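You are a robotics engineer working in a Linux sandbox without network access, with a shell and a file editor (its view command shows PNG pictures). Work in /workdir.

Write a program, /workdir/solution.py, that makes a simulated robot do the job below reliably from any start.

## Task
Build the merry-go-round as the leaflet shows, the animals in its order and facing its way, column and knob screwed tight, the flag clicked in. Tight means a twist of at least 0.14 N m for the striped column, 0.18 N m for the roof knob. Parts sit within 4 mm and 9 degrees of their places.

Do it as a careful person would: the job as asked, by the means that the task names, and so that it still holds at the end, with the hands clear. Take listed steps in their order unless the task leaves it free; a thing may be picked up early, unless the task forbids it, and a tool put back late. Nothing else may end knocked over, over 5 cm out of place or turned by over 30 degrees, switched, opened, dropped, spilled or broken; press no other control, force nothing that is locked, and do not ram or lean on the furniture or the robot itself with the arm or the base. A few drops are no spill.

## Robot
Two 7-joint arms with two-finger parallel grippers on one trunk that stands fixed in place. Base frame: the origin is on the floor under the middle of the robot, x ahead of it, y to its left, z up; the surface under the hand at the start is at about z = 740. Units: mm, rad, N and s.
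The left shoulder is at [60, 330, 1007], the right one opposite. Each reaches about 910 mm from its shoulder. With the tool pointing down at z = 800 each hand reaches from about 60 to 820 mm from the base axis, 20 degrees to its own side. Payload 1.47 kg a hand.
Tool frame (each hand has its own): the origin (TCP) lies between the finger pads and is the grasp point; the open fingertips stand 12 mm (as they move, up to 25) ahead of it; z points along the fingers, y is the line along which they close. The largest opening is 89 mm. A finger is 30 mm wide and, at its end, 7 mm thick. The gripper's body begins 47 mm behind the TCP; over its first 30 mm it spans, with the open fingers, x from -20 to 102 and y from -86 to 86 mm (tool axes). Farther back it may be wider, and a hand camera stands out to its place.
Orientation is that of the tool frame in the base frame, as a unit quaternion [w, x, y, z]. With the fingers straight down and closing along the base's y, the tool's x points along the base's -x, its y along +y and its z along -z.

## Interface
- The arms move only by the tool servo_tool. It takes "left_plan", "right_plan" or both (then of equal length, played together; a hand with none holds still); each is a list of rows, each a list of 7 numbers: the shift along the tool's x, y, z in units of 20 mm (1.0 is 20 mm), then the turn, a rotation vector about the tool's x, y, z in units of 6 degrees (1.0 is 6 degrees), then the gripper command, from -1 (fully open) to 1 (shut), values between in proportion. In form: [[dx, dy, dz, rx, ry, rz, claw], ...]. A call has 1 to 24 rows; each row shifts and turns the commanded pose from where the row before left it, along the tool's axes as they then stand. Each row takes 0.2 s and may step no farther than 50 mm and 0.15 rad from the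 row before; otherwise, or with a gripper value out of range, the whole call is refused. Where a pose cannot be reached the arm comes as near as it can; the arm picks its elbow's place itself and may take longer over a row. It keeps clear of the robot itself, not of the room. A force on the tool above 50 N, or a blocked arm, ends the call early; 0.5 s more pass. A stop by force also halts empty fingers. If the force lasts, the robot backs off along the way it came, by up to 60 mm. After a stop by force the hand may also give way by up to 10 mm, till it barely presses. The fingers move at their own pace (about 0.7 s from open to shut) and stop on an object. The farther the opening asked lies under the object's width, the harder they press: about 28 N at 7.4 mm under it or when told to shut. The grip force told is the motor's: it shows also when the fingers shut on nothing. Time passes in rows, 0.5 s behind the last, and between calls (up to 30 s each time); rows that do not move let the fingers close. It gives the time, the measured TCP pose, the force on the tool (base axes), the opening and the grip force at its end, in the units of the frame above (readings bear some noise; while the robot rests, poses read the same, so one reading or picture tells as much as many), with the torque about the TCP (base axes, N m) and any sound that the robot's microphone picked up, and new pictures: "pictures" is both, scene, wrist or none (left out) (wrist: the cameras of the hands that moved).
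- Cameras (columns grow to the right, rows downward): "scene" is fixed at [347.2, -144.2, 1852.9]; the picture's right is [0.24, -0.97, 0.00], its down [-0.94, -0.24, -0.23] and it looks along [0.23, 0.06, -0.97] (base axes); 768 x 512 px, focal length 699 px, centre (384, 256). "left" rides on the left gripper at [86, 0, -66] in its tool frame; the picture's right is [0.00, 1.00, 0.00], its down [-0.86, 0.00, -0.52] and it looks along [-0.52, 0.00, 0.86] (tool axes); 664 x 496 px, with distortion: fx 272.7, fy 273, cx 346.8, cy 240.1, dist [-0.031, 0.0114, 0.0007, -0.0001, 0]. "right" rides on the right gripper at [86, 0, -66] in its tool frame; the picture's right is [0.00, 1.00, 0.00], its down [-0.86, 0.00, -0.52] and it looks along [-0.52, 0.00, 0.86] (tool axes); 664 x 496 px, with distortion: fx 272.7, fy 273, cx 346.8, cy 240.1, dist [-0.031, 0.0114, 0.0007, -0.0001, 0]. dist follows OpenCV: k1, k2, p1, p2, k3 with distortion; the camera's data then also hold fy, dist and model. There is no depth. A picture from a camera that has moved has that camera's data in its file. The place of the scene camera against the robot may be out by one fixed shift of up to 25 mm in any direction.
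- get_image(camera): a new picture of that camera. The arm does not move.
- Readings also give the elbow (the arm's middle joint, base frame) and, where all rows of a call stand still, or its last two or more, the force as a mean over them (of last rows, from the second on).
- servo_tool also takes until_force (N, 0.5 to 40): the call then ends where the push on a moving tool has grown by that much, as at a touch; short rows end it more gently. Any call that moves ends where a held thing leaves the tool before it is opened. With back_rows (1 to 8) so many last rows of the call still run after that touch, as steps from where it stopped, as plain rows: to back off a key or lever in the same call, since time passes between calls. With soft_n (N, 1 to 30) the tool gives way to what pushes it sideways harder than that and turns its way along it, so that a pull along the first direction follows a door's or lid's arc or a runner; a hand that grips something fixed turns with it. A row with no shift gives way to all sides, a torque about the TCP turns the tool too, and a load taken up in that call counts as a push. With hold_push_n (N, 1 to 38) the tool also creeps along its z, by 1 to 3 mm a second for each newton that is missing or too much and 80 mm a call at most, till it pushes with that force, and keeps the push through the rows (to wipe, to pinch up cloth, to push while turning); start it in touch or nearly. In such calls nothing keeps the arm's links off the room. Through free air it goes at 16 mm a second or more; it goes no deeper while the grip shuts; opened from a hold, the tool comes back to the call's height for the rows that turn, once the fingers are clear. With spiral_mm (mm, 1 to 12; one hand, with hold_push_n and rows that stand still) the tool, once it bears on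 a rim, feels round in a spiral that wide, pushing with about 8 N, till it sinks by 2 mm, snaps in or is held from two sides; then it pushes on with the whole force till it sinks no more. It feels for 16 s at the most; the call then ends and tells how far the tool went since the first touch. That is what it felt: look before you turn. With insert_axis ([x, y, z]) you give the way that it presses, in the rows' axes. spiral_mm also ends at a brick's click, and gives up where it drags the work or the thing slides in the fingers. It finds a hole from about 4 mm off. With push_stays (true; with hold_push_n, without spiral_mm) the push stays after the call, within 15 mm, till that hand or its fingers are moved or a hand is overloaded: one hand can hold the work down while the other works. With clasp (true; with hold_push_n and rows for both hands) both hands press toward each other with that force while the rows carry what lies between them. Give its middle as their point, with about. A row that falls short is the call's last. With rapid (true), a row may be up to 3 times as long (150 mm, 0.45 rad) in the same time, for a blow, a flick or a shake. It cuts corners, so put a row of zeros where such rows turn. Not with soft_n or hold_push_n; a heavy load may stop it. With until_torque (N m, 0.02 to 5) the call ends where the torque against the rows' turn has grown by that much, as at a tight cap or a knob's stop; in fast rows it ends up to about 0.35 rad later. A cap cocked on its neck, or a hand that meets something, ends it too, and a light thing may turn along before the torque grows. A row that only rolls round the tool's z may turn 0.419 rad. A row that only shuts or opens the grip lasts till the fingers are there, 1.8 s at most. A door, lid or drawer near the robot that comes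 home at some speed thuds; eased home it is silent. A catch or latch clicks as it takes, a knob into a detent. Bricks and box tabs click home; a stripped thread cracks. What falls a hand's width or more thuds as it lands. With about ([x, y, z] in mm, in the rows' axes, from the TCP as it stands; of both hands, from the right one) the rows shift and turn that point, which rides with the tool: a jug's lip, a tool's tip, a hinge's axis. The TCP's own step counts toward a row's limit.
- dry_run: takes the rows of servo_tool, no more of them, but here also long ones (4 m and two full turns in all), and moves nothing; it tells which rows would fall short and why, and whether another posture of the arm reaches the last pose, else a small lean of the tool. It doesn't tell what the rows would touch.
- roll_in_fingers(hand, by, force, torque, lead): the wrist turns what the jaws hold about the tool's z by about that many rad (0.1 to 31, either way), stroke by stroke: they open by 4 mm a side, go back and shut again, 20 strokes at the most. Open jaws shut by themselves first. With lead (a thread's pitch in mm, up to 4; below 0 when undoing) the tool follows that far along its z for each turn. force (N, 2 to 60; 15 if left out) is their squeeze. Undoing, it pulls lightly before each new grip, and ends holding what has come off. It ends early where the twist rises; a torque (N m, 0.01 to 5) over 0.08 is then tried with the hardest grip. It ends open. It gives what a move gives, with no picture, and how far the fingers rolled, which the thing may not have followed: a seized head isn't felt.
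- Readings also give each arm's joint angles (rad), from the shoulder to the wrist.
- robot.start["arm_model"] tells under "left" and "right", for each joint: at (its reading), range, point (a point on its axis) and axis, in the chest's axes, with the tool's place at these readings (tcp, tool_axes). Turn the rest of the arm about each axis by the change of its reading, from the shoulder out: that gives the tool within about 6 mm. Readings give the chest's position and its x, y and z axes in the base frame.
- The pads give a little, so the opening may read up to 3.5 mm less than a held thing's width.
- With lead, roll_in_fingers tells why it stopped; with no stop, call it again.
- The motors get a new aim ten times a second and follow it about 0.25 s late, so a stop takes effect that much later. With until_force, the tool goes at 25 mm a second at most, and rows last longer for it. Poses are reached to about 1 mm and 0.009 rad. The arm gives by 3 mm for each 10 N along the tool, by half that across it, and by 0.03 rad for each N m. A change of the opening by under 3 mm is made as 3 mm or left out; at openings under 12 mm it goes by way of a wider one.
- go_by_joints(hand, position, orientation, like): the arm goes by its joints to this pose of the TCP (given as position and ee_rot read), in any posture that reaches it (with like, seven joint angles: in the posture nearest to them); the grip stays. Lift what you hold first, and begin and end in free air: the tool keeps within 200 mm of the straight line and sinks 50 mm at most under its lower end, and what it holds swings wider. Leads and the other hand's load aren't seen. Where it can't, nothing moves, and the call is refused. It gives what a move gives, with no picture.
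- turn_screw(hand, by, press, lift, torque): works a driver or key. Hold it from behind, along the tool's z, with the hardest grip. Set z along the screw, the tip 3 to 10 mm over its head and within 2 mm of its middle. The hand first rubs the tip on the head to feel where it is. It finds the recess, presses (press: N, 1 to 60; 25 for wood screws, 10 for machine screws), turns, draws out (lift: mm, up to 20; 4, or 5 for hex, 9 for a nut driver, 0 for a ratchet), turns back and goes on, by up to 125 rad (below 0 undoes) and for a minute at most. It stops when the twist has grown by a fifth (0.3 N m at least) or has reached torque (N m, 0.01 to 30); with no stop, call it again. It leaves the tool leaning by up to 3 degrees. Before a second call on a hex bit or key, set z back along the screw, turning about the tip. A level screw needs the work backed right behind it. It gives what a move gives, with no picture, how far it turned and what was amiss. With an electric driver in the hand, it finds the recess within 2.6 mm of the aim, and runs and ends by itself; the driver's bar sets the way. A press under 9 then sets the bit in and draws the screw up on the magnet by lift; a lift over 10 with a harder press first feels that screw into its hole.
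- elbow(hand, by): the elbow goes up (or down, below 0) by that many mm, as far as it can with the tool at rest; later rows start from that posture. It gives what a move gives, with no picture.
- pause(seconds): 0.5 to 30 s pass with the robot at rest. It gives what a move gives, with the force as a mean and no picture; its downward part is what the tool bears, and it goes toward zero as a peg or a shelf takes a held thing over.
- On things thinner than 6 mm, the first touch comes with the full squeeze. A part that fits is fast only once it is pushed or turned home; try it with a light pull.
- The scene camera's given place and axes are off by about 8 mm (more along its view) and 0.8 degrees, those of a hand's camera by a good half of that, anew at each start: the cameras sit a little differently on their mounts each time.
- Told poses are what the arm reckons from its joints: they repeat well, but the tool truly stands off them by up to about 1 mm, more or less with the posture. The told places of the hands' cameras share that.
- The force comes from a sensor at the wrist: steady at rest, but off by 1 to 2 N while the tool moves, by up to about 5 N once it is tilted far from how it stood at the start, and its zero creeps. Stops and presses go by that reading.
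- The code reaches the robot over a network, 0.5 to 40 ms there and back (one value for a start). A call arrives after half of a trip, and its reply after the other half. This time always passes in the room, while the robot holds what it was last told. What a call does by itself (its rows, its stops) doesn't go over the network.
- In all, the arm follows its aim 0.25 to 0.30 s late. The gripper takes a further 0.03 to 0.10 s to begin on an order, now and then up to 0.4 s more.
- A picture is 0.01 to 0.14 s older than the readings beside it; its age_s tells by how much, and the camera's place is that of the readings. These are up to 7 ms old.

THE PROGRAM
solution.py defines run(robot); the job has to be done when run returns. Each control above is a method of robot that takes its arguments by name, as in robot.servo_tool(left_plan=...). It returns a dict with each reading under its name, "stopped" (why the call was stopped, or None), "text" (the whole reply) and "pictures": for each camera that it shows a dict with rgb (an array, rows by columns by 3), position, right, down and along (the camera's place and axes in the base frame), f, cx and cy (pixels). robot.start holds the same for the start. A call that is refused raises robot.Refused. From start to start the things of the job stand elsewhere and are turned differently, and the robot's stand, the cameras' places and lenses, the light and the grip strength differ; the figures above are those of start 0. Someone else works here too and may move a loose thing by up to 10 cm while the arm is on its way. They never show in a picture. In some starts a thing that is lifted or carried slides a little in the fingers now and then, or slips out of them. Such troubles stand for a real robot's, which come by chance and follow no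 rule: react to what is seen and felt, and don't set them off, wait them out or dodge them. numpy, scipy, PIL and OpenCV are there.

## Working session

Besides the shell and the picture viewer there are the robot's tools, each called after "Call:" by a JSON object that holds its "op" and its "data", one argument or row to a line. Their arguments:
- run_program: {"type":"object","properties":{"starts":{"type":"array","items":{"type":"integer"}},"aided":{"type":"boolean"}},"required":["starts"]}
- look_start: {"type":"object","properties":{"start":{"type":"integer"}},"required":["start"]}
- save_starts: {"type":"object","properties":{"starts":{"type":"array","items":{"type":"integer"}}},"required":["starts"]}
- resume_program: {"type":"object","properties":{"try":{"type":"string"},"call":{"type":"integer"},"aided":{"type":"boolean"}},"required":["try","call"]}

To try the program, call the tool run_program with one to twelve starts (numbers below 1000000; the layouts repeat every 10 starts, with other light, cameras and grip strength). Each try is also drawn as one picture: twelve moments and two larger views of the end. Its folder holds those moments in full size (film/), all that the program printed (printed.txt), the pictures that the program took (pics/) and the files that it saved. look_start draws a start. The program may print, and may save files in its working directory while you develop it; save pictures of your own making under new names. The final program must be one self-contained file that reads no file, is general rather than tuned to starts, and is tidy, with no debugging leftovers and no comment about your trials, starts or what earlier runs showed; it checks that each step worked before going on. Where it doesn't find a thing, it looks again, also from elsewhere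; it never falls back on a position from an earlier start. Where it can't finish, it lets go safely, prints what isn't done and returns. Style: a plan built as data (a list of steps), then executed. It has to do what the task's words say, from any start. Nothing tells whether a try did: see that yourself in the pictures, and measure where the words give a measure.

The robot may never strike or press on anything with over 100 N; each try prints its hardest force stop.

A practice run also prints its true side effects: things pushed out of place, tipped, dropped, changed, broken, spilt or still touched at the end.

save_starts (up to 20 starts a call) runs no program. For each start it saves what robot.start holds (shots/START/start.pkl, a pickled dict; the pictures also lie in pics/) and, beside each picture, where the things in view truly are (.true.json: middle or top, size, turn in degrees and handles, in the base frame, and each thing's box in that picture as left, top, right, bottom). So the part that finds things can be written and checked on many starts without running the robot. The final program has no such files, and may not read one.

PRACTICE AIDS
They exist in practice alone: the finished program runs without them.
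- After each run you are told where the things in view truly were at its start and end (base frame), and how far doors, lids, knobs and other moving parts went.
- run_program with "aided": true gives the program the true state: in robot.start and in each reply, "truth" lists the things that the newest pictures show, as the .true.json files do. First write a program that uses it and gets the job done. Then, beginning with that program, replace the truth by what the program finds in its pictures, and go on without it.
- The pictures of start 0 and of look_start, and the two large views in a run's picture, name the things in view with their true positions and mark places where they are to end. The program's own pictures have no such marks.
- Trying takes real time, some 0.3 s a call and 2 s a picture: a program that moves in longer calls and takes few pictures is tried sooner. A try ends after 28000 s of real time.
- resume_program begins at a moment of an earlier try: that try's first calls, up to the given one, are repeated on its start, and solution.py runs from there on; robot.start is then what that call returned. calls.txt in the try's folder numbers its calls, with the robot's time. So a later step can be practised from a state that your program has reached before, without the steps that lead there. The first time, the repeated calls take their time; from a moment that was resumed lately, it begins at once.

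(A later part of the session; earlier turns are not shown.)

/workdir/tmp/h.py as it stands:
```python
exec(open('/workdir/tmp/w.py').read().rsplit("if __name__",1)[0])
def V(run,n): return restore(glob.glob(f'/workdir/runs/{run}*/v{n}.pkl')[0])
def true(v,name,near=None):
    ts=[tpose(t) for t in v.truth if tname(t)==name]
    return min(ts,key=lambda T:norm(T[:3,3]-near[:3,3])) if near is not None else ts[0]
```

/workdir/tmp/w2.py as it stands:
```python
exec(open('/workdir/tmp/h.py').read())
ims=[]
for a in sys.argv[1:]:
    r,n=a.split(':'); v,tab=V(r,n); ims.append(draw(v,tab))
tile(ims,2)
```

Call:
{"op": "run_program", "data": {
  "starts": [70,71,72,73,74,75,76,77,78,79],
  "aided": true
}}

```text
start 70: the program ran to its end; ended at 1545 s after 764 calls; force stops 0; side effects: none; picture: runs/040_start70/film.png
truly, at the start (base frame, mm): merry-go-round base middle [553.0, -40.0, 783.0], turned -96.0 degrees; bearing ring middle [435.0, -475.0, 744.0], turned 82.0 degrees; round platform middle [399.0, 209.0, 756.0], turned -96.0 degrees; square pole middle [723.0, 213.0, 805.0], turned -89.0 degrees; wooden pony middle [611.0, 254.0, 773.0], turned -140.0 degrees; square pole middle [723.0, 158.0, 805.0], turned -89.0 degrees; wooden elephant middle [816.0, 430.0, 770.0], turned -61.0 degrees; square pole middle [724.0, 103.0, 805.0], turned -89.0 degrees; wooden rabbit middle [768.0, 279.0, 774.0], turned 164.0 degrees; square pole middle [724.0, 48.0, 805.0], turned -89.0 degrees; wooden lion middle [438.0, 352.0, 768.0], turned -11.0 degrees; striped roof middle [441.0, -286.0, 763.0], turned 84.0 degrees; crown ring middle [626.0, -467.0, 744.0], turned 79.0 degrees; striped column middle [681.0, -269.0, 756.0], turned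 53.0 degrees; roof knob middle [753.0, -132.0, 753.0], turned -80.0 degrees; peg flag middle [625.0, 109.0, 745.0], turned -18.0 degrees
truly, at the end (base frame, mm): merry-go-round base middle [553.0, -40.0, 783.0], turned -97.0 degrees; round platform middle [552.0, -40.0, 796.0], turned 60.0 degrees; wooden pony middle [495.0, -7.0, 842.0], turned -120.0 degrees; square pole middle [520.0, -97.0, 840.0], turned 60.0 degrees; wooden elephant middle [523.0, -99.0, 839.0], turned -30.0 degrees; wooden rabbit middle [609.0, -72.0, 843.0], turned 61.0 degrees; striped roof middle [553.0, -40.0, 928.0], turned 101.0 degrees; crown ring middle [553.0, -39.0, 955.0], turned 126.0 degrees; striped column middle [553.0, -40.0, 891.0], turned -162.0 degrees; roof knob middle [553.0, -40.0, 971.0], turned 38.0 degrees; peg flag middle [559.0, -28.0, 1004.0], turned 61.0 degrees
Dropped: the pole slipped out of the fingers
the merry-go-round is built

start 71: the program ran to its end; ended at 1890 s after 1134 calls; force stops 0; side effects: merry knob on the floor; picture: runs/040_start71/film.png
truly, at the start (base frame, mm): merry-go-round base middle [612.0, -51.0, 783.0], turned -90.0 degrees; bearing ring middle [731.0, -269.0, 744.0], turned -15.0 degrees; round platform middle [522.0, 197.0, 756.0], turned -34.0 degrees; square pole middle [762.0, 308.0, 805.0], turned -92.0 degrees; wooden pony middle [584.0, 383.0, 773.0], turned -177.0 degrees; square pole middle [760.0, 253.0, 805.0], turned -92.0 degrees; wooden elephant middle [461.0, 434.0, 770.0], turned -97.0 degrees; square pole middle [758.0, 198.0, 805.0], turned -92.0 degrees; wooden rabbit middle [689.0, 448.0, 774.0], turned 65.0 degrees; square pole middle [756.0, 143.0, 805.0], turned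 -92.0 degrees; wooden lion middle [471.0, 517.0, 768.0], turned 12.0 degrees; striped roof middle [575.0, -270.0, 763.0], turned -90.0 degrees; crown ring middle [493.0, -465.0, 744.0], turned -113.0 degrees; striped column middle [829.0, -334.0, 756.0], turned -112.0 degrees; roof knob middle [345.0, -158.0, 753.0], turned -177.0 degrees; peg flag middle [446.0, -97.0, 745.0], turned -78.0 degrees
truly, at the end (base frame, mm): merry-go-round base middle [611.0, -51.0, 783.0], turned -90.0 degrees; round platform middle [611.0, -51.0, 796.0], turned -60.0 degrees; square pole middle [578.0, 6.0, 840.0], turned -150.0 degrees; square pole middle [554.0, -84.0, 840.0], turned -60.0 degrees; wooden elephant middle [574.0, 4.0, 839.0], turned -150.0 degrees; wooden rabbit middle [554.0, -84.0, 843.0], turned -59.0 degrees; square pole middle [645.0, -108.0, 840.0], turned -59.0 degrees; wooden lion middle [645.0, -107.0, 837.0], turned 31.0 degrees; striped roof middle [611.0, -51.0, 928.0], turned -31.0 degrees; crown ring middle [611.0, -50.0, 955.0], turned -27.0 degrees; striped column middle [611.0, -51.0, 891.0], turned -140.0 degrees; peg flag middle [446.0, -97.0, 745.0], turned -78.0 degrees
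Dropped: the column slipped out of the fingers
Dropped: the knob slipped out of the fingers
Trouble: the knob is nowhere to be seen
Trouble: the knob is nowhere to be seen
Trouble: the knob is nowhere to be seen
Trouble: the knob is nowhere to be seen
Trouble: the knob is nowhere to be seen
Trouble: the knob is nowhere to be seen
not done: knob, flag

start 72: the program ran to its end; ended at 1710 s after 812 calls; force stops 0; side effects: none; picture: runs/040_start72/film.png
truly, at the start (base frame, mm): merry-go-round base middle [590.0, -30.0, 783.0], turned -90.0 degrees; bearing ring middle [397.0, -479.0, 744.0], turned -77.0 degrees; round platform middle [441.0, 199.0, 756.0], turned 76.0 degrees; square pole middle [737.0, 344.0, 805.0], turned -86.0 degrees; wooden pony middle [339.0, 419.0, 773.0], turned 170.0 degrees; square pole middle [741.0, 290.0, 805.0], turned -86.0 degrees; wooden elephant middle [455.0, 372.0, 770.0], turned -151.0 degrees; square pole middle [745.0, 235.0, 805.0], turned -86.0 degrees; wooden rabbit middle [624.0, 416.0, 774.0], turned -179.0 degrees; square pole middle [748.0, 180.0, 805.0], turned -86.0 degrees; wooden lion middle [642.0, 118.0, 768.0], turned -161.0 degrees; striped roof middle [455.0, -274.0, 763.0], turned -113.0 degrees; crown ring middle [496.0, -504.0, 744.0], turned -100.0 degrees; striped column middle [720.0, -510.0, 756.0], turned 16.0 degrees; roof knob middle [758.0, -280.0, 753.0], turned 30.0 degrees; peg flag middle [610.0, -253.0, 745.0], turned -82.0 degrees
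truly, at the end (base frame, mm): merry-go-round base middle [590.0, -30.0, 783.0], turned -92.0 degrees; round platform middle [590.0, -30.0, 796.0], turned 10.0 degrees; square pole middle [525.0, -41.0, 840.0], turned -170.0 degrees; wooden pony middle [524.0, -41.0, 842.0], turned -81.0 degrees; square pole middle [601.0, -95.0, 840.0], turned 10.0 degrees; wooden elephant middle [605.0, -95.0, 839.0], turned 10.0 degrees; square pole middle [655.0, -19.0, 840.0], turned -170.0 degrees; wooden rabbit middle [655.0, -20.0, 843.0], turned 100.0 degrees; square pole middle [579.0, 35.0, 840.0], turned -171.0 degrees; wooden lion middle [578.0, 34.0, 837.0], turned -171.0 degrees; striped roof middle [590.0, -30.0, 928.0], turned -91.0 degrees; crown ring middle [590.0, -30.0, 955.0], turned -26.0 degrees; striped column middle [590.0, -30.0, 891.0], turned -60.0 degrees; roof knob middle [590.0, -30.0, 971.0], turned 53.0 degrees; peg flag middle [591.0, -17.0, 1004.0], turned 83.0 degrees
Dropped: the pole slipped out of the fingers
Dropped: the pony slipped out of the fingers
Dropped: the elephant slipped out of the fingers
the merry-go-round is built

start 73: the program ran to its end; ended at 1961 s after 1042 calls; force stops 0; side effects: merry rabbit is still touched; picture: runs/040_start73/film.png
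truly, at the start (base frame, mm): merry-go-round base middle [588.0, -67.0, 783.0], turned -87.0 degrees; bearing ring middle [631.0, -487.0, 744.0], turned 123.0 degrees; round platform middle [558.0, 169.0, 756.0], turned 88.0 degrees; square pole middle [735.0, 260.0, 805.0], turned -90.0 degrees; wooden pony middle [368.0, 246.0, 773.0], turned -116.0 degrees; square pole middle [735.0, 205.0, 805.0], turned -90.0 degrees; wooden elephant middle [333.0, 335.0, 770.0], turned -3.0 degrees; square pole middle [735.0, 150.0, 805.0], turned -90.0 degrees; wooden rabbit middle [797.0, 339.0, 774.0], turned -94.0 degrees; square pole middle [735.0, 95.0, 805.0], turned -90.0 degrees; wooden lion middle [603.0, 361.0, 768.0], turned -39.0 degrees; striped roof middle [596.0, -323.0, 763.0], turned -87.0 degrees; crown ring middle [589.0, -580.0, 744.0], turned 97.0 degrees; striped column middle [442.0, -221.0, 756.0], turned -83.0 degrees; roof knob middle [759.0, -222.0, 753.0], turned 41.0 degrees; peg flag middle [433.0, -76.0, 745.0], turned -55.0 degrees
truly, at the end (base frame, mm): merry-go-round base middle [588.0, -66.0, 783.0], turned -88.0 degrees; round platform middle [587.0, -66.0, 796.0], turned 73.0 degrees; square pole middle [607.0, -3.0, 840.0], turned -107.0 degrees; wooden pony middle [568.0, -129.0, 842.0], turned -17.0 degrees; square pole middle [525.0, -47.0, 840.0], turned 73.0 degrees; wooden elephant middle [652.0, -81.0, 839.0], turned 72.0 degrees; square pole middle [568.0, -129.0, 840.0], turned -107.0 degrees; wooden rabbit middle [366.0, 389.0, 1099.0], turned -60.0 degrees; square pole middle [651.0, -85.0, 840.0], turned -18.0 degrees; wooden lion middle [603.0, 361.0, 768.0], turned -39.0 degrees; striped roof middle [596.0, -323.0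, 763.0], turned -87.0 degrees; crown ring middle [589.0, -580.0, 744.0], turned 97.0 degrees; striped column middle [588.0, -66.0, 891.0], turned -178.0 degrees; roof knob middle [759.0, -222.0, 753.0], turned 41.0 degrees; peg flag middle [433.0, -76.0, 745.0], turned -55.0 degrees
Dropped: the bearing ring slipped out of the fingers
Trouble: the right hand has no free way
Dropped: the rabbit slipped out of the fingers
Trouble: the fingers did not get hold of the rabbit
Trouble: the rabbit is nowhere to be seen
Trouble: the rabbit is nowhere to be seen
Trouble: the rabbit is nowhere to be seen
time cap

start 74: the program ran to its end; ended at 1445 s after 780 calls; force stops 0; side effects: none; picture: runs/040_start74/film.png
truly, at the start (base frame, mm): merry-go-round base middle [554.0, -33.0, 783.0], turned -85.0 degrees; bearing ring middle [523.0, -451.0, 744.0], turned 54.0 degrees; round platform middle [579.0, 196.0, 756.0], turned 2.0 degrees; square pole middle [741.0, 353.0, 805.0], turned -95.0 degrees; wooden pony middle [474.0, 394.0, 773.0], turned -57.0 degrees; square pole middle [736.0, 299.0, 805.0], turned -95.0 degrees; wooden elephant middle [403.0, 268.0, 770.0], turned 116.0 degrees; square pole middle [732.0, 244.0, 805.0], turned -95.0 degrees; wooden rabbit middle [380.0, 416.0, 774.0], turned -67.0 degrees; square pole middle [727.0, 189.0, 805.0], turned -95.0 degrees; wooden lion middle [623.0, 472.0, 768.0], turned -136.0 degrees; striped roof middle [516.0, -269.0, 763.0], turned -85.0 degrees; crown ring middle [644.0, -510.0, 744.0], turned -20.0 degrees; striped column middle [695.0, -129.0, 756.0], turned -89.0 degrees; roof knob middle [712.0, -341.0, 753.0], turned -92.0 degrees; peg flag middle [742.0, -212.0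, 745.0], turned 108.0 degrees
truly, at the end (base frame, mm): merry-go-round base middle [553.0, -32.0, 783.0], turned -90.0 degrees; round platform middle [554.0, -32.0, 796.0], turned -31.0 degrees; square pole middle [520.0, -89.0, 840.0], turned -121.0 degrees; wooden pony middle [520.0, -89.0, 842.0], turned -31.0 degrees; square pole middle [611.0, -66.0, 840.0], turned -121.0 degrees; wooden elephant middle [613.0, -63.0, 839.0], turned 59.0 degrees; square pole middle [497.0, 1.0, 840.0], turned 59.0 degrees; wooden rabbit middle [588.0, 24.0, 843.0], turned 148.0 degrees; square pole middle [588.0, 24.0, 840.0], turned -121.0 degrees; wooden lion middle [497.0, 1.0, 837.0], turned -120.0 degrees; striped roof middle [379.0, -235.0, 763.0], turned 63.0 degrees; crown ring middle [644.0, -510.0, 744.0], turned -20.0 degrees; striped column middle [553.0, -32.0, 891.0], turned -127.0 degrees; roof knob middle [713.0, -341.0, 753.0], turned -92.0 degrees; peg flag middle [742.0, -212.0, 745.0], turned 108.0 degrees
Dropped: the pole slipped out of the fingers
Dropped: the roof slipped out of the fingers
Trouble: the fingers did not get hold of the roof
Trouble: the fingers did not get hold of the roof
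Trouble: the fingers did not get hold of the roof
Trouble: the fingers did not get hold of the roof
Trouble: the fingers did not get hold of the roof
Trouble: the fingers did not get hold of the roof
not done: roof, crown ring, knob, flag

start 75: the program ran to its end; ended at 1099 s after 777 calls; force stops 0; side effects: merry column on the floor; picture: runs/040_start75/film.png
truly, at the start (base frame, mm): merry-go-round base middle [590.0, -30.0, 783.0], turned -90.0 degrees; bearing ring middle [354.0, -335.0, 744.0], turned -97.0 degrees; round platform middle [570.0, 187.0, 756.0], turned -3.0 degrees; square pole middle [752.0, 299.0, 805.0], turned -92.0 degrees; wooden pony middle [378.0, 306.0, 773.0], turned -96.0 degrees; square pole middle [750.0, 244.0, 805.0], turned -92.0 degrees; wooden elephant middle [572.0, 476.0, 770.0], turned 58.0 degrees; square pole middle [749.0, 189.0, 805.0], turned -92.0 degrees; wooden rabbit middle [580.0, 374.0, 774.0], turned 179.0 degrees; square pole middle [747.0, 134.0, 805.0], turned -92.0 degrees; wooden lion middle [717.0, 412.0, 768.0], turned 101.0 degrees; striped roof middle [599.0, -286.0, 763.0], turned -100.0 degrees; crown ring middle [429.0, -85.0, 744.0], turned 70.0 degrees; striped column middle [411.0, -396.0, 756.0], turned 120.0 degrees; roof knob middle [728.0, -430.0, 753.0], turned 78.0 degrees; peg flag middle [771.0, -238.0, 745.0], turned 157.0 degrees
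truly, at the end (base frame, mm): merry-go-round base middle [590.0, -30.0, 783.0], turned -90.0 degrees; round platform middle [590.0, -30.0, 796.0], turned -21.0 degrees; square pole middle [752.0, 299.0, 805.0], turned -92.0 degrees; wooden pony middle [378.0, 306.0, 773.0], turned -96.0 degrees; square pole middle [750.0, 244.0, 805.0], turned -92.0 degrees; wooden elephant middle [572.0, 476.0, 770.0], turned 58.0 degrees; square pole middle [749.0, 189.0, 805.0], turned -92.0 degrees; wooden rabbit middle [580.0, 374.0, 774.0], turned 179.0 degrees; square pole middle [747.0, 134.0, 805.0], turned -92.0 degrees; wooden lion middle [717.0, 412.0, 768.0], turned 101.0 degrees; striped roof middle [599.0, -286.0, 763.0], turned -100.0 degrees; crown ring middle [429.0, -85.0, 744.0], turned 70.0 degrees; roof knob middle [728.0, -430.0, 753.0], turned 78.0 degrees; peg flag middle [771.0, -238.0, 745.0], turned 157.0 degrees
Dropped: the column slipped out of the fingers
Trouble: the column is nowhere to be seen
Trouble: the column is nowhere to be seen
Trouble: the column is nowhere to be seen
Trouble: the column is nowhere to be seen
Trouble: the column is nowhere to be seen
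Trouble: the column is nowhere to be seen
not done: column, pole, pole, pole, pole, pony, elephant, rabbit, lion, roof, crown ring, knob, flag

start 76: the program ran to its end; ended at 1008 s after 468 calls; force stops 0; side effects: none; picture: runs/040_start76/film.png
truly, at the start (base frame, mm): merry-go-round base middle [517.0, -13.0, 783.0], turned 0.0 degrees; bearing ring middle [800.0, -312.0, 744.0], turned -166.0 degrees; round platform middle [419.0, 234.0, 756.0], turned 68.0 degrees; square pole middle [736.0, 231.0, 805.0], turned -87.0 degrees; wooden pony middle [480.0, 455.0, 773.0], turned 100.0 degrees; square pole middle [740.0, 176.0, 805.0], turned -87.0 degrees; wooden elephant middle [560.0, 418.0, 770.0], turned -122.0 degrees; square pole middle [743.0, 121.0, 805.0], turned -87.0 degrees; wooden rabbit middle [665.0, 144.0, 774.0], turned 108.0 degrees; square pole middle [746.0, 66.0, 805.0], turned -87.0 degrees; wooden lion middle [716.0, 326.0, 768.0], turned -29.0 degrees; striped roof middle [550.0, -262.0, 763.0], turned -110.0 degrees; crown ring middle [380.0, -336.0, 744.0], turned 64.0 degrees; striped column middle [827.0, -462.0, 756.0], turned 10.0 degrees; roof knob middle [713.0, -238.0, 753.0], turned 169.0 degrees; peg flag middle [744.0, -133.0, 745.0], turned -40.0 degrees
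truly, at the end (base frame, mm): merry-go-round base middle [517.0, -13.0, 783.0], turned -4.0 degrees; round platform middle [517.0, -13.0, 796.0], turned 27.0 degrees; square pole middle [702.0, 92.0, 748.0], turned 88.0 degrees; wooden pony middle [480.0, 455.0, 773.0], turned 100.0 degrees; square pole middle [458.0, -43.0, 840.0], turned 27.0 degrees; wooden elephant middle [560.0, 418.0, 770.0], turned -122.0 degrees; square pole middle [575.0, 17.0, 840.0], turned -153.0 degrees; wooden rabbit middle [660.0, 145.0, 774.0], turned 98.0 degrees; square pole middle [487.0, 46.0, 840.0], turned -63.0 degrees; wooden lion middle [716.0, 326.0, 768.0], turned -29.0 degrees; striped roof middle [550.0, -262.0, 763.0], turned -110.0 degrees; crown ring middle [380.0, -336.0, 744.0], turned 64.0 degrees; striped column middle [517.0, -13.0, 891.0], turned -117.0 degrees; roof knob middle [713.0, -238.0, 753.0], turned 169.0 degrees; peg flag middle [744.0, -133.0, 745.0], turned -40.0 degrees
Dropped: the pole slipped out of the fingers
Trouble: the left hand was stopped on its way
Trouble: the left hand was stopped on its way
Trouble: the left hand was stopped on its way
Trouble: the left hand was stopped on its way
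Trouble: the left hand was stopped on its way
Trouble: the left hand was stopped on its way
Trouble: the left hand was stopped on its way
not done: pole, pony, elephant, rabbit, lion, roof, crown ring, knob, flag

start 77: the program ran to its end; ended at 845 s after 399 calls; force stops 0; side effects: none; picture: runs/040_start77/film.png
truly, at the start (base frame, mm): merry-go-round base middle [623.0, -166.0, 783.0], turned -98.0 degrees; bearing ring middle [714.0, -581.0, 744.0], turned 17.0 degrees; round platform middle [482.0, 76.0, 756.0], turned 171.0 degrees; square pole middle [746.0, 219.0, 805.0], turned -98.0 degrees; wooden pony middle [824.0, 214.0, 773.0], turned 69.0 degrees; square pole middle [738.0, 164.0, 805.0], turned -98.0 degrees; wooden elephant middle [637.0, 323.0, 770.0], turned -20.0 degrees; square pole middle [731.0, 110.0, 805.0], turned -98.0 degrees; wooden rabbit middle [486.0, 386.0, 774.0], turned -135.0 degrees; square pole middle [723.0, 55.0, 805.0], turned -98.0 degrees; wooden lion middle [405.0, 242.0, 768.0], turned -119.0 degrees; striped roof middle [424.0, -479.0, 763.0], turned 169.0 degrees; crown ring middle [830.0, -412.0, 744.0], turned -84.0 degrees; striped column middle [638.0, -449.0, 756.0], turned -94.0 degrees; roof knob middle [401.0, -231.0, 753.0], turned 14.0 degrees; peg flag middle [673.0, 160.0, 745.0], turned 123.0 degrees
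truly, at the end (base frame, mm): merry-go-round base middle [623.0, -166.0, 783.0], turned -101.0 degrees; round platform middle [623.0, -166.0, 796.0], turned 157.0 degrees; square pole middle [563.0, -140.0, 840.0], turned -113.0 degrees; wooden pony middle [824.0, 214.0, 773.0], turned 69.0 degrees; square pole middle [650.0, -105.0, 840.0], turned -113.0 degrees; wooden elephant middle [637.0, 323.0, 770.0], turned -20.0 degrees; square pole middle [597.0, -227.0, 840.0], turned -113.0 degrees; wooden rabbit middle [486.0, 386.0, 774.0], turned -135.0 degrees; square pole middle [760.0, -77.0, 748.0], turned -149.0 degrees; wooden lion middle [405.0, 242.0, 768.0], turned -119.0 degrees; striped roof middle [424.0, -479.0, 763.0], turned 169.0 degrees; crown ring middle [830.0, -412.0, 744.0], turned -84.0 degrees; striped column middle [623.0, -166.0, 891.0], turned -142.0 degrees; roof knob middle [401.0, -231.0, 753.0], turned 14.0 degrees; peg flag middle [673.0, 160.0, 745.0], turned 123.0 degrees
Dropped: the pole slipped out of the fingers
Trouble: the pole cannot be picked up
Trouble: the pole cannot be picked up
Trouble: the pole cannot be picked up
Trouble: the pole cannot be picked up
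Trouble: the pole cannot be picked up
Trouble: the pole cannot be picked up
Trouble: the pole cannot be picked up
not done: pole, pony, elephant, rabbit, lion, roof, crown ring, knob, flag

start 78: the program ran to its end; ended at 1682 s after 834 calls; force stops 0; side effects: none; picture: runs/040_start78/film.png
truly, at the start (base frame, mm): merry-go-round base middle [580.0, -52.0, 783.0], turned 93.0 degrees; bearing ring middle [755.0, -482.0, 744.0], turned 51.0 degrees; round platform middle [599.0, 216.0, 756.0], turned -83.0 degrees; square pole middle [753.0, 359.0, 805.0], turned -92.0 degrees; wooden pony middle [517.0, 407.0, 773.0], turned 148.0 degrees; square pole middle [751.0, 304.0, 805.0], turned -92.0 degrees; wooden elephant middle [359.0, 178.0, 770.0], turned 129.0 degrees; square pole middle [749.0, 249.0, 805.0], turned -92.0 degrees; wooden rabbit middle [603.0, 418.0, 774.0], turned -123.0 degrees; square pole middle [747.0, 194.0, 805.0], turned -92.0 degrees; wooden lion middle [774.0, 472.0, 768.0], turned 111.0 degrees; striped roof middle [555.0, -289.0, 763.0], turned -91.0 degrees; crown ring middle [573.0, -452.0, 744.0], turned 40.0 degrees; striped column middle [394.0, -428.0, 756.0], turned 4.0 degrees; roof knob middle [747.0, -205.0, 753.0], turned -67.0 degrees; peg flag middle [728.0, -66.0, 745.0], turned 162.0 degrees
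truly, at the end (base frame, mm): merry-go-round base middle [578.0, -52.0, 783.0], turned 91.0 degrees; round platform middle [579.0, -52.0, 796.0], turned -111.0 degrees; square pole middle [555.0, -114.0, 840.0], turned -110.0 degrees; wooden pony middle [641.0, -76.0, 842.0], turned 69.0 degrees; square pole middle [517.0, -28.0, 840.0], turned -111.0 degrees; wooden elephant middle [599.0, 11.0, 839.0], turned 160.0 degrees; square pole middle [602.0, 10.0, 840.0], turned -111.0 degrees; wooden rabbit middle [518.0, -28.0, 843.0], turned -111.0 degrees; square pole middle [641.0, -76.0, 840.0], turned -111.0 degrees; wooden lion middle [556.0, -114.0, 837.0], turned -19.0 degrees; striped roof middle [579.0, -52.0, 928.0], turned -93.0 degrees; crown ring middle [578.0, -53.0, 955.0], turned 33.0 degrees; striped column middle [578.0, -52.0, 891.0], turned -178.0 degrees; roof knob middle [578.0, -52.0, 971.0], turned -97.0 degrees; peg flag middle [590.0, -47.0, 1004.0], turned 23.0 degrees
Dropped: the bearing ring slipped out of the fingers
Dropped: the pole slipped out of the fingers
Dropped: the pony slipped out of the fingers
Dropped: the pony slipped out of the fingers
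the merry-go-round is built

start 79: the program ran to its end; ended at 1525 s after 747 calls; force stops 0; side effects: none; picture: runs/040_start79/film.png
truly, at the start (base frame, mm): merry-go-round base middle [530.0, 76.0, 783.0], turned -71.0 degrees; bearing ring middle [748.0, -104.0, 744.0], turned 43.0 degrees; round platform middle [448.0, 370.0, 756.0], turned -98.0 degrees; square pole middle [765.0, 415.0, 805.0], turned -91.0 degrees; wooden pony middle [816.0, 547.0, 773.0], turned -159.0 degrees; square pole middle [764.0, 360.0, 805.0], turned -91.0 degrees; wooden elephant middle [667.0, 456.0, 770.0], turned 7.0 degrees; square pole middle [763.0, 305.0, 805.0], turned -91.0 degrees; wooden rabbit middle [514.0, 581.0, 774.0], turned 19.0 degrees; square pole middle [762.0, 250.0, 805.0], turned -91.0 degrees; wooden lion middle [398.0, 548.0, 768.0], turned 61.0 degrees; striped roof middle [539.0, -305.0, 763.0], turned -78.0 degrees; crown ring middle [742.0, -423.0, 744.0], turned -91.0 degrees; striped column middle [730.0, 70.0, 756.0], turned -110.0 degrees; roof knob middle [531.0, -114.0, 753.0], turned -163.0 degrees; peg flag middle [650.0, 321.0, 745.0], turned 158.0 degrees
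truly, at the end (base frame, mm): merry-go-round base middle [601.0, 130.0, 783.0], turned -48.0 degrees; round platform middle [602.0, 130.0, 796.0], turned -122.0 degrees; wooden elephant middle [543.0, 162.0, 839.0], turned -122.0 degrees; square pole middle [566.0, 74.0, 840.0], turned -33.0 degrees; wooden rabbit middle [566.0, 74.0, 843.0], turned -32.0 degrees; square pole middle [658.0, 95.0, 840.0], turned -32.0 degrees; wooden lion middle [658.0, 96.0, 837.0], turned 58.0 degrees; striped roof middle [601.0, 130.0, 928.0], turned -42.0 degrees; crown ring middle [601.0, 130.0, 955.0], turned -30.0 degrees; striped column middle [601.0, 130.0, 891.0], turned -96.0 degrees; roof knob middle [601.0, 130.0, 972.0], turned -135.0 degrees; peg flag middle [603.0, 143.0, 1004.0], turned 81.0 degrees
Dropped: the platform slipped out of the fingers
Dropped: the elephant slipped out of the fingers
the merry-go-round is built
```

```bash
cd /workdir && awk '/practice drop rabbit/{f=1} f' runs/040_start73/log.txt | grep -v -E ' elbow | relay ' | cut -c1-190 | head -34; echo; awk '/practice drop roof/{f=1} f' runs/040_start74/log.txt | grep -v -E ' elbow | relay ' | cut -c1-190 | head -16; echo;  awk '/== step 6/{f=1} f' runs/040_start76/log.txt | grep -v -E ' elbow | relay ' | cut -c1-190 | head -16; echo; grep -B4 -A9 'left the tool' runs/040_start77/log.txt | cut -c1-190
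```

```text
 463  ?? practice drop rabbit [752.5 278.1 868.1]
 466  travel failed L [744 267 876]z[ 5  6 -7]x[5 5 7] [565  40 912]z[ 6 -2 -8]x[ 8 -2  6] [ 0.7  0.7 -0.6  1.6 -0.6  0.6  1.6] the rabbit slipped out of the fingers
 466  !! Dropped the rabbit slipped out of the fingers
 466 recover
 466 seek rabbit
 466  look_round [752.7 277.5 740. ] 300
 477  discover [3] -> None ([], [('rabbit off [-0.1 -0.2 -0.5] yaw 0 tilt 90/90.0', array([876., 344., 750.]))])
 477  look_round [875.9 343.8 749.5] 213.44
 491  discover [3] -> None ([], [('rabbit off [-0.1 -0.  -0.1] yaw -0 tilt 90/90.0', array([876., 344., 750.]))])
 491 arrange [0] rabbit -> inf None None None spin 0 
 491 make_handy rabbit inf
 491  haul rabbit
 495   relocate v495 rabbit -> True rabbit off [-0.2 -0.3  0. ] yaw -0 tilt 90/90.0
 497   relocate v497 rabbit -> True rabbit off [-0.1 -0.   0.1] yaw 0 tilt 90/90.0
 500   servo l [871.2 336.3 787.1] F [ 0.9 -0.5  1.6] gap 0.0 stopped in row 13 (left hand): touch
 501   servo l [871.2 336.3 787.1] F [ 0.7 -0.6  3.7] gap 0.0 
 507 seek rabbit
 507  look_round [676.2 334.4 740. ] 300
 520  discover [3] -> None ([], [('rabbit off [-0.4 -0.3 -0.3] yaw -0 tilt 90/90.0', array([696., 336., 750.]))])
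 520  look_round [695.6 335.7 749.7] 213.44
 534  discover [3] -> None ([], [('rabbit off [-0.6 -0.3 -0.2] yaw -0 tilt 90/90.0', array([695., 336., 750.]))])
 534 arrange [0] rabbit -> inf None None None spin 0 
 534 make_handy rabbit inf
 534   pick L rabbit (67, 270, -123, 0, 0)
 538    relocate v538 rabbit -> True rabbit off [-0.6 -0.2 -0.3] yaw -0 tilt 90/90.0
 540    relocate v540 rabbit -> True rabbit off [-0.6 -0.1 -0.4] yaw -0 tilt 90/90.0
 544    !! Trouble the fingers did not get hold of the rabbit
 544 recover
 546 arrange [0] rabbit -> inf None None None spin 0 
 546 make_handy rabbit inf
 546   pick L rabbit (67, 270, -123, 0, 0)
 549    relocate v549 rabbit -> True rabbit off [-0.6 -0.7 -0.3] yaw -0 tilt 90/89.9
 549    !! Moved there is no room beside the rabbit
 549 arrange [0] rabbit -> inf None None None spin 0 

 506  ?? practice drop roof [ 557.7 -104.8 1007.4]
 509  travel failed R [ 560 -104 1044]z[  0   0 -10]x[10  2  0] [ 553  -32 1051]z[  0   0 -10]x[10  3  0] [-0.2  0.4  0.7  1.4 -0.2  1.5  0.4] the roof slipped out of the fingers
 509  !! Dropped the roof slipped out of the fingers
 509 recover
 509 seek roof
 509  look_round [ 557.6 -104.4  740. ] 300
 522  discover [3] -> None ([('roof', [([613.0, -354.0, 763.0], 180)])], [])
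 539  discover [5] -> None ([], [('roof off [-0.3 -0.6  0.2] yaw 0 tilt 180/179.7', array([ 613., -355.,  763.]))])
 539  look_round [ 612.7 -354.6  763.2] 268.60
 550  discover [3] -> None ([], [('roof off [-0.4 -0.7  0. ] yaw -0 tilt 180/179.8', array([ 613., -355.,  763.]))])
 550 arrange [0] roof -> inf None None None spin 0 
 550 make_handy roof inf
 550  haul roof
 554   relocate v554 roof -> True roof off [-0.4 -0.8  0. ] yaw 0 tilt 180/179.8
 556   relocate v556 roof -> True roof off [-0.2 -0.5 -0.2] yaw -0 tilt 180/179.9
 559   servo r [ 613.2 -354.6  810.2] F [0.  0.8 0.2] gap 0.0 stopped in row 10 (right hand): touch

 353 == step 6 pole t=733.0 cpu=160 pics=73
 353 arrange [3] pole -> inf None None None spin 0 
 353 make_handy pole inf
 353  haul pole
 358   relocate v358 pole -> True pole off [ 0.  -1.2  0.4] yaw -0 tilt 93/92.9
 360   relocate v360 pole -> True pole off [ 0.3 -0.8  0.5] yaw -0 tilt 93/92.9
 363   servo l [701.4  96.3 776.4] F [0.4 0.  0.5] gap 0.0 stopped in row 13 (left hand): touch
 364   servo l [701.5  96.3 776.3] F [-0.9  0.6  3.1] gap 0.0 
 368 seek pole
 368  look_round [700.2  74.9 740. ] 300
 377  discover [3] -> None ([], [('pole off [ 0.6 -0.9 -0.5] yaw -0 tilt 93/92.9', array([703.,  91., 748.]))])
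 377  look_round [702.6  91.1 747.5] 227.24
 389  discover [3] -> None ([], [('pole off [ 0.4 -0.8 -0.7] yaw -0 tilt 93/92.9', array([702.,  91., 747.]))])
 389 arrange [3] pole -> inf None None None spin 0 
 389 make_handy pole inf
 389  haul pole

 242  relocate v242 pole -> True pole off [ 0.6 -0.  -0.3] yaw 0 tilt 0/0.3
 246 line_up R site(platform,3)
 247  track_load v247 -> (0.82,0.00) pole off [ 0.8 -0.3 -0.2] yaw -0 tilt 0/0.3
 247  lookout v247 site(platform,3) -> [ 622 -287  894]z[ 2  4 -9]x[-3 -8 -4] 
 249  servo r [723.7  -9.5 942.1] F [0.3 0.7 0.2] gap 0.0 stopped in row 11 (right hand): the held thing left the tool
 249  travel failed R [724 -10 942]z[ 3  0 -9]x[-6  8 -2] [ 622 -287  894]z[ 2  4 -9]x[-3 -8 -4] [ 0.3  0.8  0.3  1.1 -0.5  1.1 -1.6] the pole slipped out of the fingers
 249  !! Dropped the pole slipped out of the fingers
 249 recover
 249 seek pole
 249  look_round [730.5   2.6 740. ] 300
 262   elbow l 165 [-0.2  0.6  0.4  1.5  0.4  0.8 -1.4]
 263  discover [3] -> None ([], [('pole off [-0.9  0.8  1.2] yaw 0 tilt 93/92.8', array([759., -76., 749.]))])
 263  look_round [759.1 -76.2 749.2] 227.24
 270   elbow r 102 [ 0.3  0.6  0.5  1.3 -0.9  1.2  1.5]
```

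```bash
cd /workdir && awk '$1>=549 && $1<=680' runs/040_start73/log.txt | grep -v -E ' elbow | relay ' | cut -c1-190 | head -24;  awk '$1>=389' runs/040_start76/log.txt | grep -v -E ' elbow | relay ' | cut -c1-190 | sed -n 4,16p; for s in 73:530:640 76:389:440 77:262:290; do IFS=: read a b c <<<$s; ls runs/040_start$a/v*.pkl | sed 's/.*\/v//;s/.pkl//' | sort -n | awk -v b=$b -v c=$c '$1>=b&&$1<=c' | tr '\n' ' '; echo; done
```

```text
 549    relocate v549 rabbit -> True rabbit off [-0.6 -0.7 -0.3] yaw -0 tilt 90/89.9
 549    !! Moved there is no room beside the rabbit
 549 arrange [0] rabbit -> inf None None None spin 0 
 549 make_handy rabbit inf
 549  haul rabbit
 553   relocate v553 rabbit -> True rabbit off [-0.4 -0.6 -0.2] yaw -0 tilt 90/89.9
 555   relocate v555 rabbit -> True rabbit off [-0.3 -0.7  0.1] yaw -0 tilt 90/89.9
 565 seek rabbit
 565  look_round [576.3 193.8 740. ] 300
 576  discover [3] -> None ([('rabbit', [([517.0, 303.0, 911.0], 90)])], [])
 602  discover [5] -> None ([('rabbit', [([364.0, 389.0, 1097.0], 89)])], [])
 625  discover [5] -> None ([('rabbit', [([380.0, 281.0, 1083.0], 90)])], [])
 645  discover [4] -> None ([('rabbit', [([366.0, 388.0, 1100.0], 89)])], [])
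 665  discover [4] -> None ([], [('rabbit off [ 236.7 -673.4 -309.3] yaw -76 tilt 89/0.0', array([ 573., -260.,  773.]))])
 665  look_round [ 572.7 -260.4  772.7] 213.44
 389  haul pole
 393   relocate v393 pole -> True pole off [-0.3 -0.7 -0.6] yaw -1 tilt 93/92.9
 395   relocate v395 pole -> True pole off [ 0.  -1.7 -0.1] yaw -0 tilt 93/92.9
 396   servo l [704.4  91.3 782.8] F [-0.8  0.3  1.8] gap 55.4 stopped in row 7 (left hand): touch
 396   !! Trouble the left hand was stopped on its way
 396 recover
 397  servo l [704.5  91.4 781.6] F [ 0.4  0.  -0.3] gap 63.7 
 398 arrange [3] pole -> inf None None None spin 0 
 398 make_handy pole inf
 398  haul pole
 401   relocate v401 pole -> True pole off [-0.1 -0.6 -0.1] yaw -0 tilt 93/92.9
 403   relocate v403 pole -> True pole off [-0.4 -1.1  0. ] yaw -1 tilt 93/92.9
 404   servo l [699.3  99.4 787.3] F [ 0.1 -0.4  0.8] gap 56.2 stopped in row 6 (left hand): touch
534 538 540 549 553 555 568 571 576 586 589 592 597 602 611 614 617 622 625 634 637 640 
389 393 395 401 403 411 413 421 423 427 429 435 437 440 
263 273 276 280 287 289 
```

```bash
cd /workdir && python3 tmp/w2.py 040_start73:540 040_start73:568 040_start76:360 040_start76:395 040_start77:276 040_start77:280
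```

```text
(no output)
```

View /workdir/tmp/a.png

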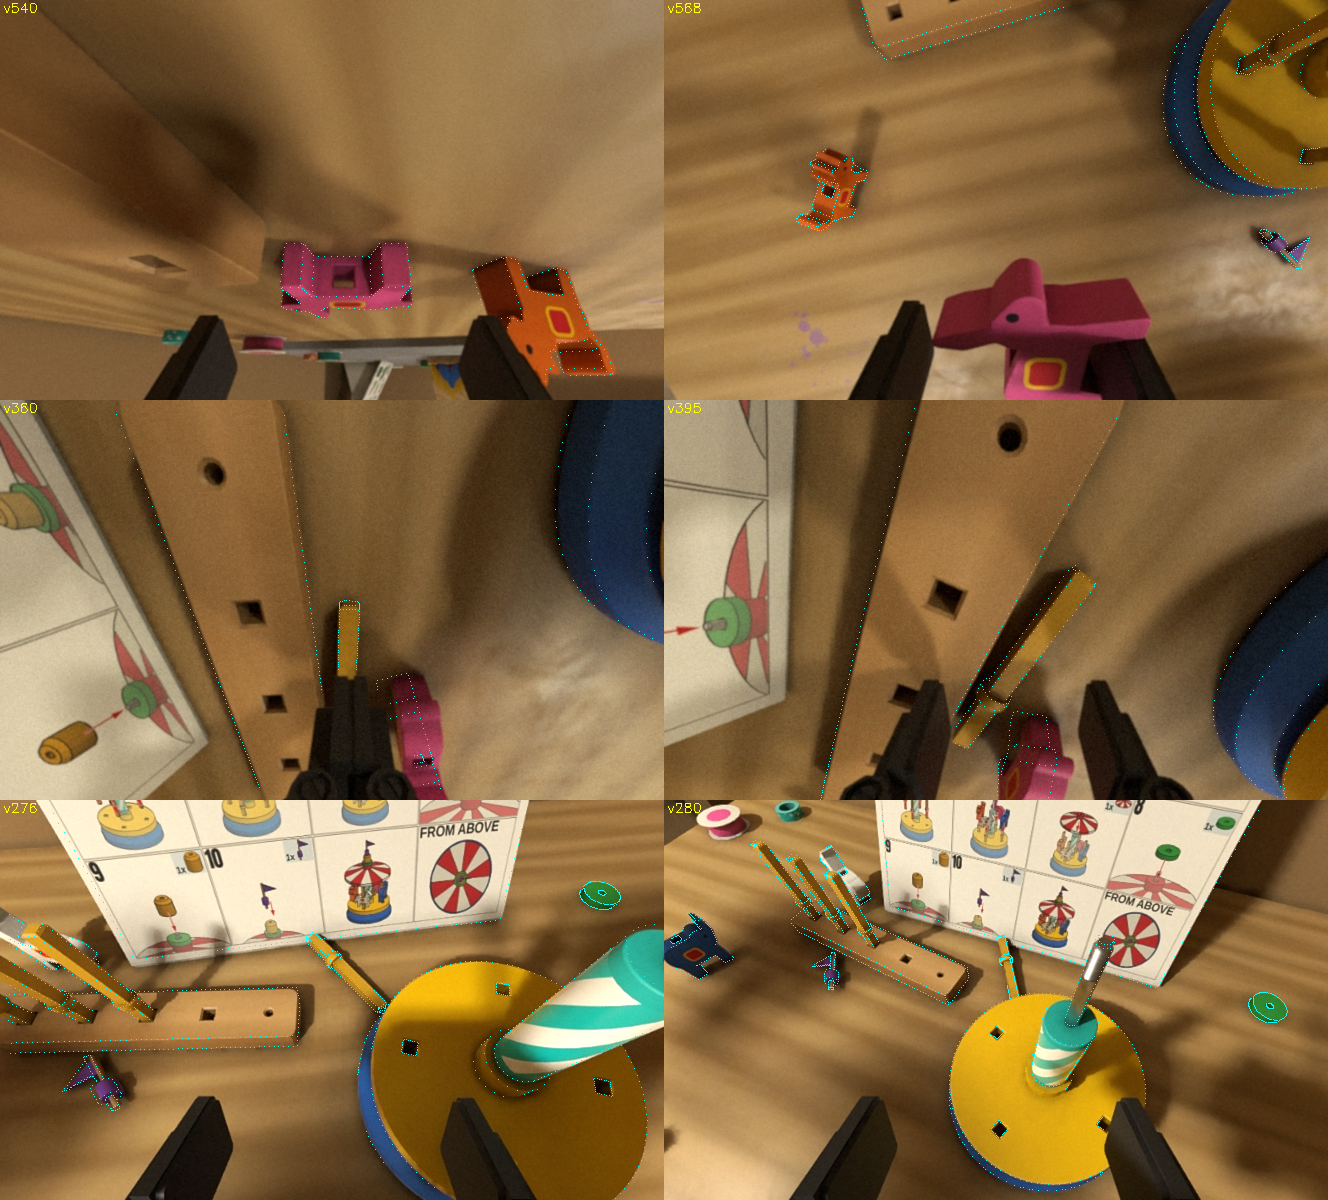

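```bash
cd /workdir && grep -B9 -A3 -m1 'no free way' runs/040_start73/log.txt | cut -c1-230; grep -h 'travel failed.*no free way' runs/036_*/log.txt runs/040_*/log.txt | wc -l;  grep -B5 -m1 '!! Trouble the right hand has no free way' runs/036_start63/log.txt | cut -c1-230; grep -B5 -m1 '!! Trouble the right hand has no free way' runs/036_start66/log.txt | cut -c1-230; sed -n 1,19p dev/25_shapes.py | cut -c1-260
```

```text
 405  elbow l 191 [-0.6 -0.6 -0.2  2.4  0.8  1.5 -1.9]
 407  dry right hand would fall short: row 18, 19 (row 18: the arm would meet the other arm; short by 46.0 mm and 0.07 rad; no clear posture reaches the last pose from here; it does with the tool turned by [0.3
 408  dry right hand would fall short: row 19, 20, 21 (row 19: the arm would meet the other arm; short by 9.0 mm and 0.0 rad; no clear posture reaches the last pose from here; it does with the tool turned by [0
 409  dry right hand would fall short: row 18, 19 (row 18: the arm would meet the other arm; short by 16.0 mm and 0.017 rad; no clear posture reaches the last pose from here; it does with the tool turned by [0.
 414  go_by r [ 379.9 -400.3 1099.8] F [ 1.1  1.9 -0.9] gap 33.6 
 415  dry right hand would fall short: row 18, 19 (row 18: the arm would meet the other arm; short by 38.0 mm and 0.07 rad; no clear posture reaches the last pose from here; it does with the tool turned by [0.3
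 416  dry right hand would fall short: row 20, 21 (row 20: the arm would meet the other arm; short by 65.0 mm and 0.0 rad; no clear posture reaches the last pose from here; it does with the tool turned by [0.31
 417  dry right hand would fall short: row 20, 21 (row 20: the arm would meet the other arm; short by 63.0 mm and 0.0 rad; no clear posture reaches the last pose from here; it does with the tool turned by [0.31
 418  dry right hand would fall short: row 18, 19 (row 18: the arm would meet the other arm; short by 5.0 mm and 0.0 rad; no clear posture reaches the last pose from here; it does with the tool turned by [0.314
 418  travel failed R [ 380 -400 1100]z[ 4  7 -6]x[3 5 8] [270 338 853]z[ 6  0 -8]x[8 0 6] [-0.7 -0.5 -0.1  2.4  0.8  1.6 -1.9] the right hand has no free way
 418  !! Trouble the right hand has no free way
 418 recover
 418 arrange [72] elephant -> 5.8 L (20, 180, 36, -22, 14) site(pole,0) spin 0 
4
 597  dry right hand would fall short: row 18, 19 (row 18: the arm would meet the other arm; short by 50.0 mm and 0.087 rad; no clear posture reaches the last pose from here; it does with the tool turned by [0.
 598  dry right hand would fall short: row 19, 20, 21 (row 19: the arm would meet the other arm; short by 5.0 mm and 0.0 rad; no clear posture reaches the last pose from here; it does with the tool turned by [0
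 599  dry right hand would fall short: row 19, 20, 21 (row 19: the arm would meet the other arm; short by 11.0 mm and 0.0 rad; no clear posture reaches the last pose from here; it does with the tool turned by [
 600  dry right hand would fall short: row 18, 19 (row 18: the arm would meet the other arm; short by 18.0 mm and 0.035 rad; no clear posture reaches the last pose from here; it does with the tool turned by [0.
 600  travel failed R [ 380 -400 1100]z[ 4  7 -6]x[3 5 8] [269 338 853]z[ 6  0 -8]x[8 0 6] [-0.7 -0.5 -0.2  2.4  0.9  1.6 -1.9] the right hand has no free way
 600  !! Trouble the right hand has no free way
 638  go_by r [ 379.8 -400.  1100.3] F [-2.4 -1.8  0.4] gap 33.9 
 639  dry right hand would fall short: row 20 (row 20: the arm would meet the other arm; short by 22.0 mm and 0.0 rad; no clear posture reaches the last pose from here; it does with the tool turned by [0.209, 0
 640  dry right hand would fall short: row 20 (row 20: the arm would meet the other arm; short by 22.0 mm and 0.0 rad; no clear posture reaches the last pose from here; it does with the tool turned by [0.209, 0
 641  dry right hand would fall short: row 21 (row 21: the arm would meet the other arm; short by 22.0 mm and 0.0 rad; no clear posture reaches the last pose from here; it does with the tool turned by [0.209, 0
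 641  travel failed R [ 380 -400 1100]z[ 4  7 -6]x[3 5 8] [321 200 853]z[ 6  0 -8]x[8 0 6] [-0.7 -0.5 -0.1  2.4  0.8  1.6 -1.9] the right hand has no free way
 641  !! Trouble the right hand has no free way
OUTLINES = {  # side views of the animals: x forward from the square hole, z up from the feet
    'pony': [(-24.7, 0), (-16.4, 0), (-14.2, 15), (13.7, 15), (16.7, 0), (24.8, 0), (24.8, 5), (23.2, 19.6),
             (25.2, 25.6), (24.2, 32.6), (27.2, 43.8), (34.3, 42.2), (36.7, 44.4), (37.1, 47.2), (28.9, 57.6),
             (25.6, 60.2), (21.8, 60.8), (20.4, 65), (18.3, 65), (17.7, 56.5), (10.1, 39), (-14.6, 39), (-23.5, 36),
             (-34.4, 32), (-36.4, 29), (-36, 15.6), (-33.8, 13.4), (-31.1, 15), (-29.7, 24), (-27.9, 25.8),
             (-26.3, 24.4), (-24.5, 17)],
    'elephant': [(-25.2, 0), (-12, 0), (-11.8, 15.8), (12.8, 15.8), (13, 0), (24.2, 0), (24.4, 26.2), (29.4, 30.3),
                 (37, 43.5), (36.2, 58.4), (34, 60.6), (31.4, 59.4), (30.4, 49.5), (28.4, 48.7), (24.4, 51), (20.6, 51),
                 (16.6, 49.7), (11.6, 46.9), (-11.4, 46.9), (-17.6, 46.1), (-22.6, 43.3), (-27, 37.3), (-28.4, 30.5),
                 (-27.6, 25.4), (-25.8, 22.2)],
    'rabbit': [(-27.3, 0), (-15.8, 0), (-12.3, 14.8), (14.7, 14.8), (17.6, 0), (25.8, 0), (25.6, 4.4), (22.4, 20.4),
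               (22.2, 29.4), (29.9, 31.2), (32.7, 33.6), (33.1, 37.4), (30.9, 42), (25, 46.4), (20, 48.2), (17.2, 58.8),
               (13.5, 65.4), (10, 64.4), (10.3, 55.4), (13.1, 46), (9.9, 37.8), (4, 38.4), (-12.9, 42.6), (-20.8, 40.4),
               (-26.3, 36.4), (-31.5, 35.8), (-34, 32.4), (-34, 29), (-31.5, 26.4), (-27.7, 25.6), (-26.5, 20.4)],
    'lion': [(-25.3, 0), (-15.4, 0), (-13.2, 15.6), (13.7, 15.6), (15.9, 0), (25.6, 0), (25, 9.5), (23, 24.3),
             (25.2, 30.8), (32.3, 29.3), (33.7, 32.8), (36.9, 34.8), (37.2, 40.7), (32.3, 45.1), (32.9, 51.6),
             (24.4, 50.6), (22.8, 55.6), (20.8, 56.2), (18.2, 49.9), (11.5, 49.3), (11.5, 42.9), (6.2, 40.9), (6, 37.2),
             (-17.6, 37.2), (-22.7, 36.2), (-27.3, 41.1), (-26.7, 49.5), (-29.7, 52.4), (-33.6, 51.4), (-34.4, 46.1),
             (-33.2, 40.2), (-25.9, 31.6), (-26.5, 25.3), (-24.9, 19.4)],
```

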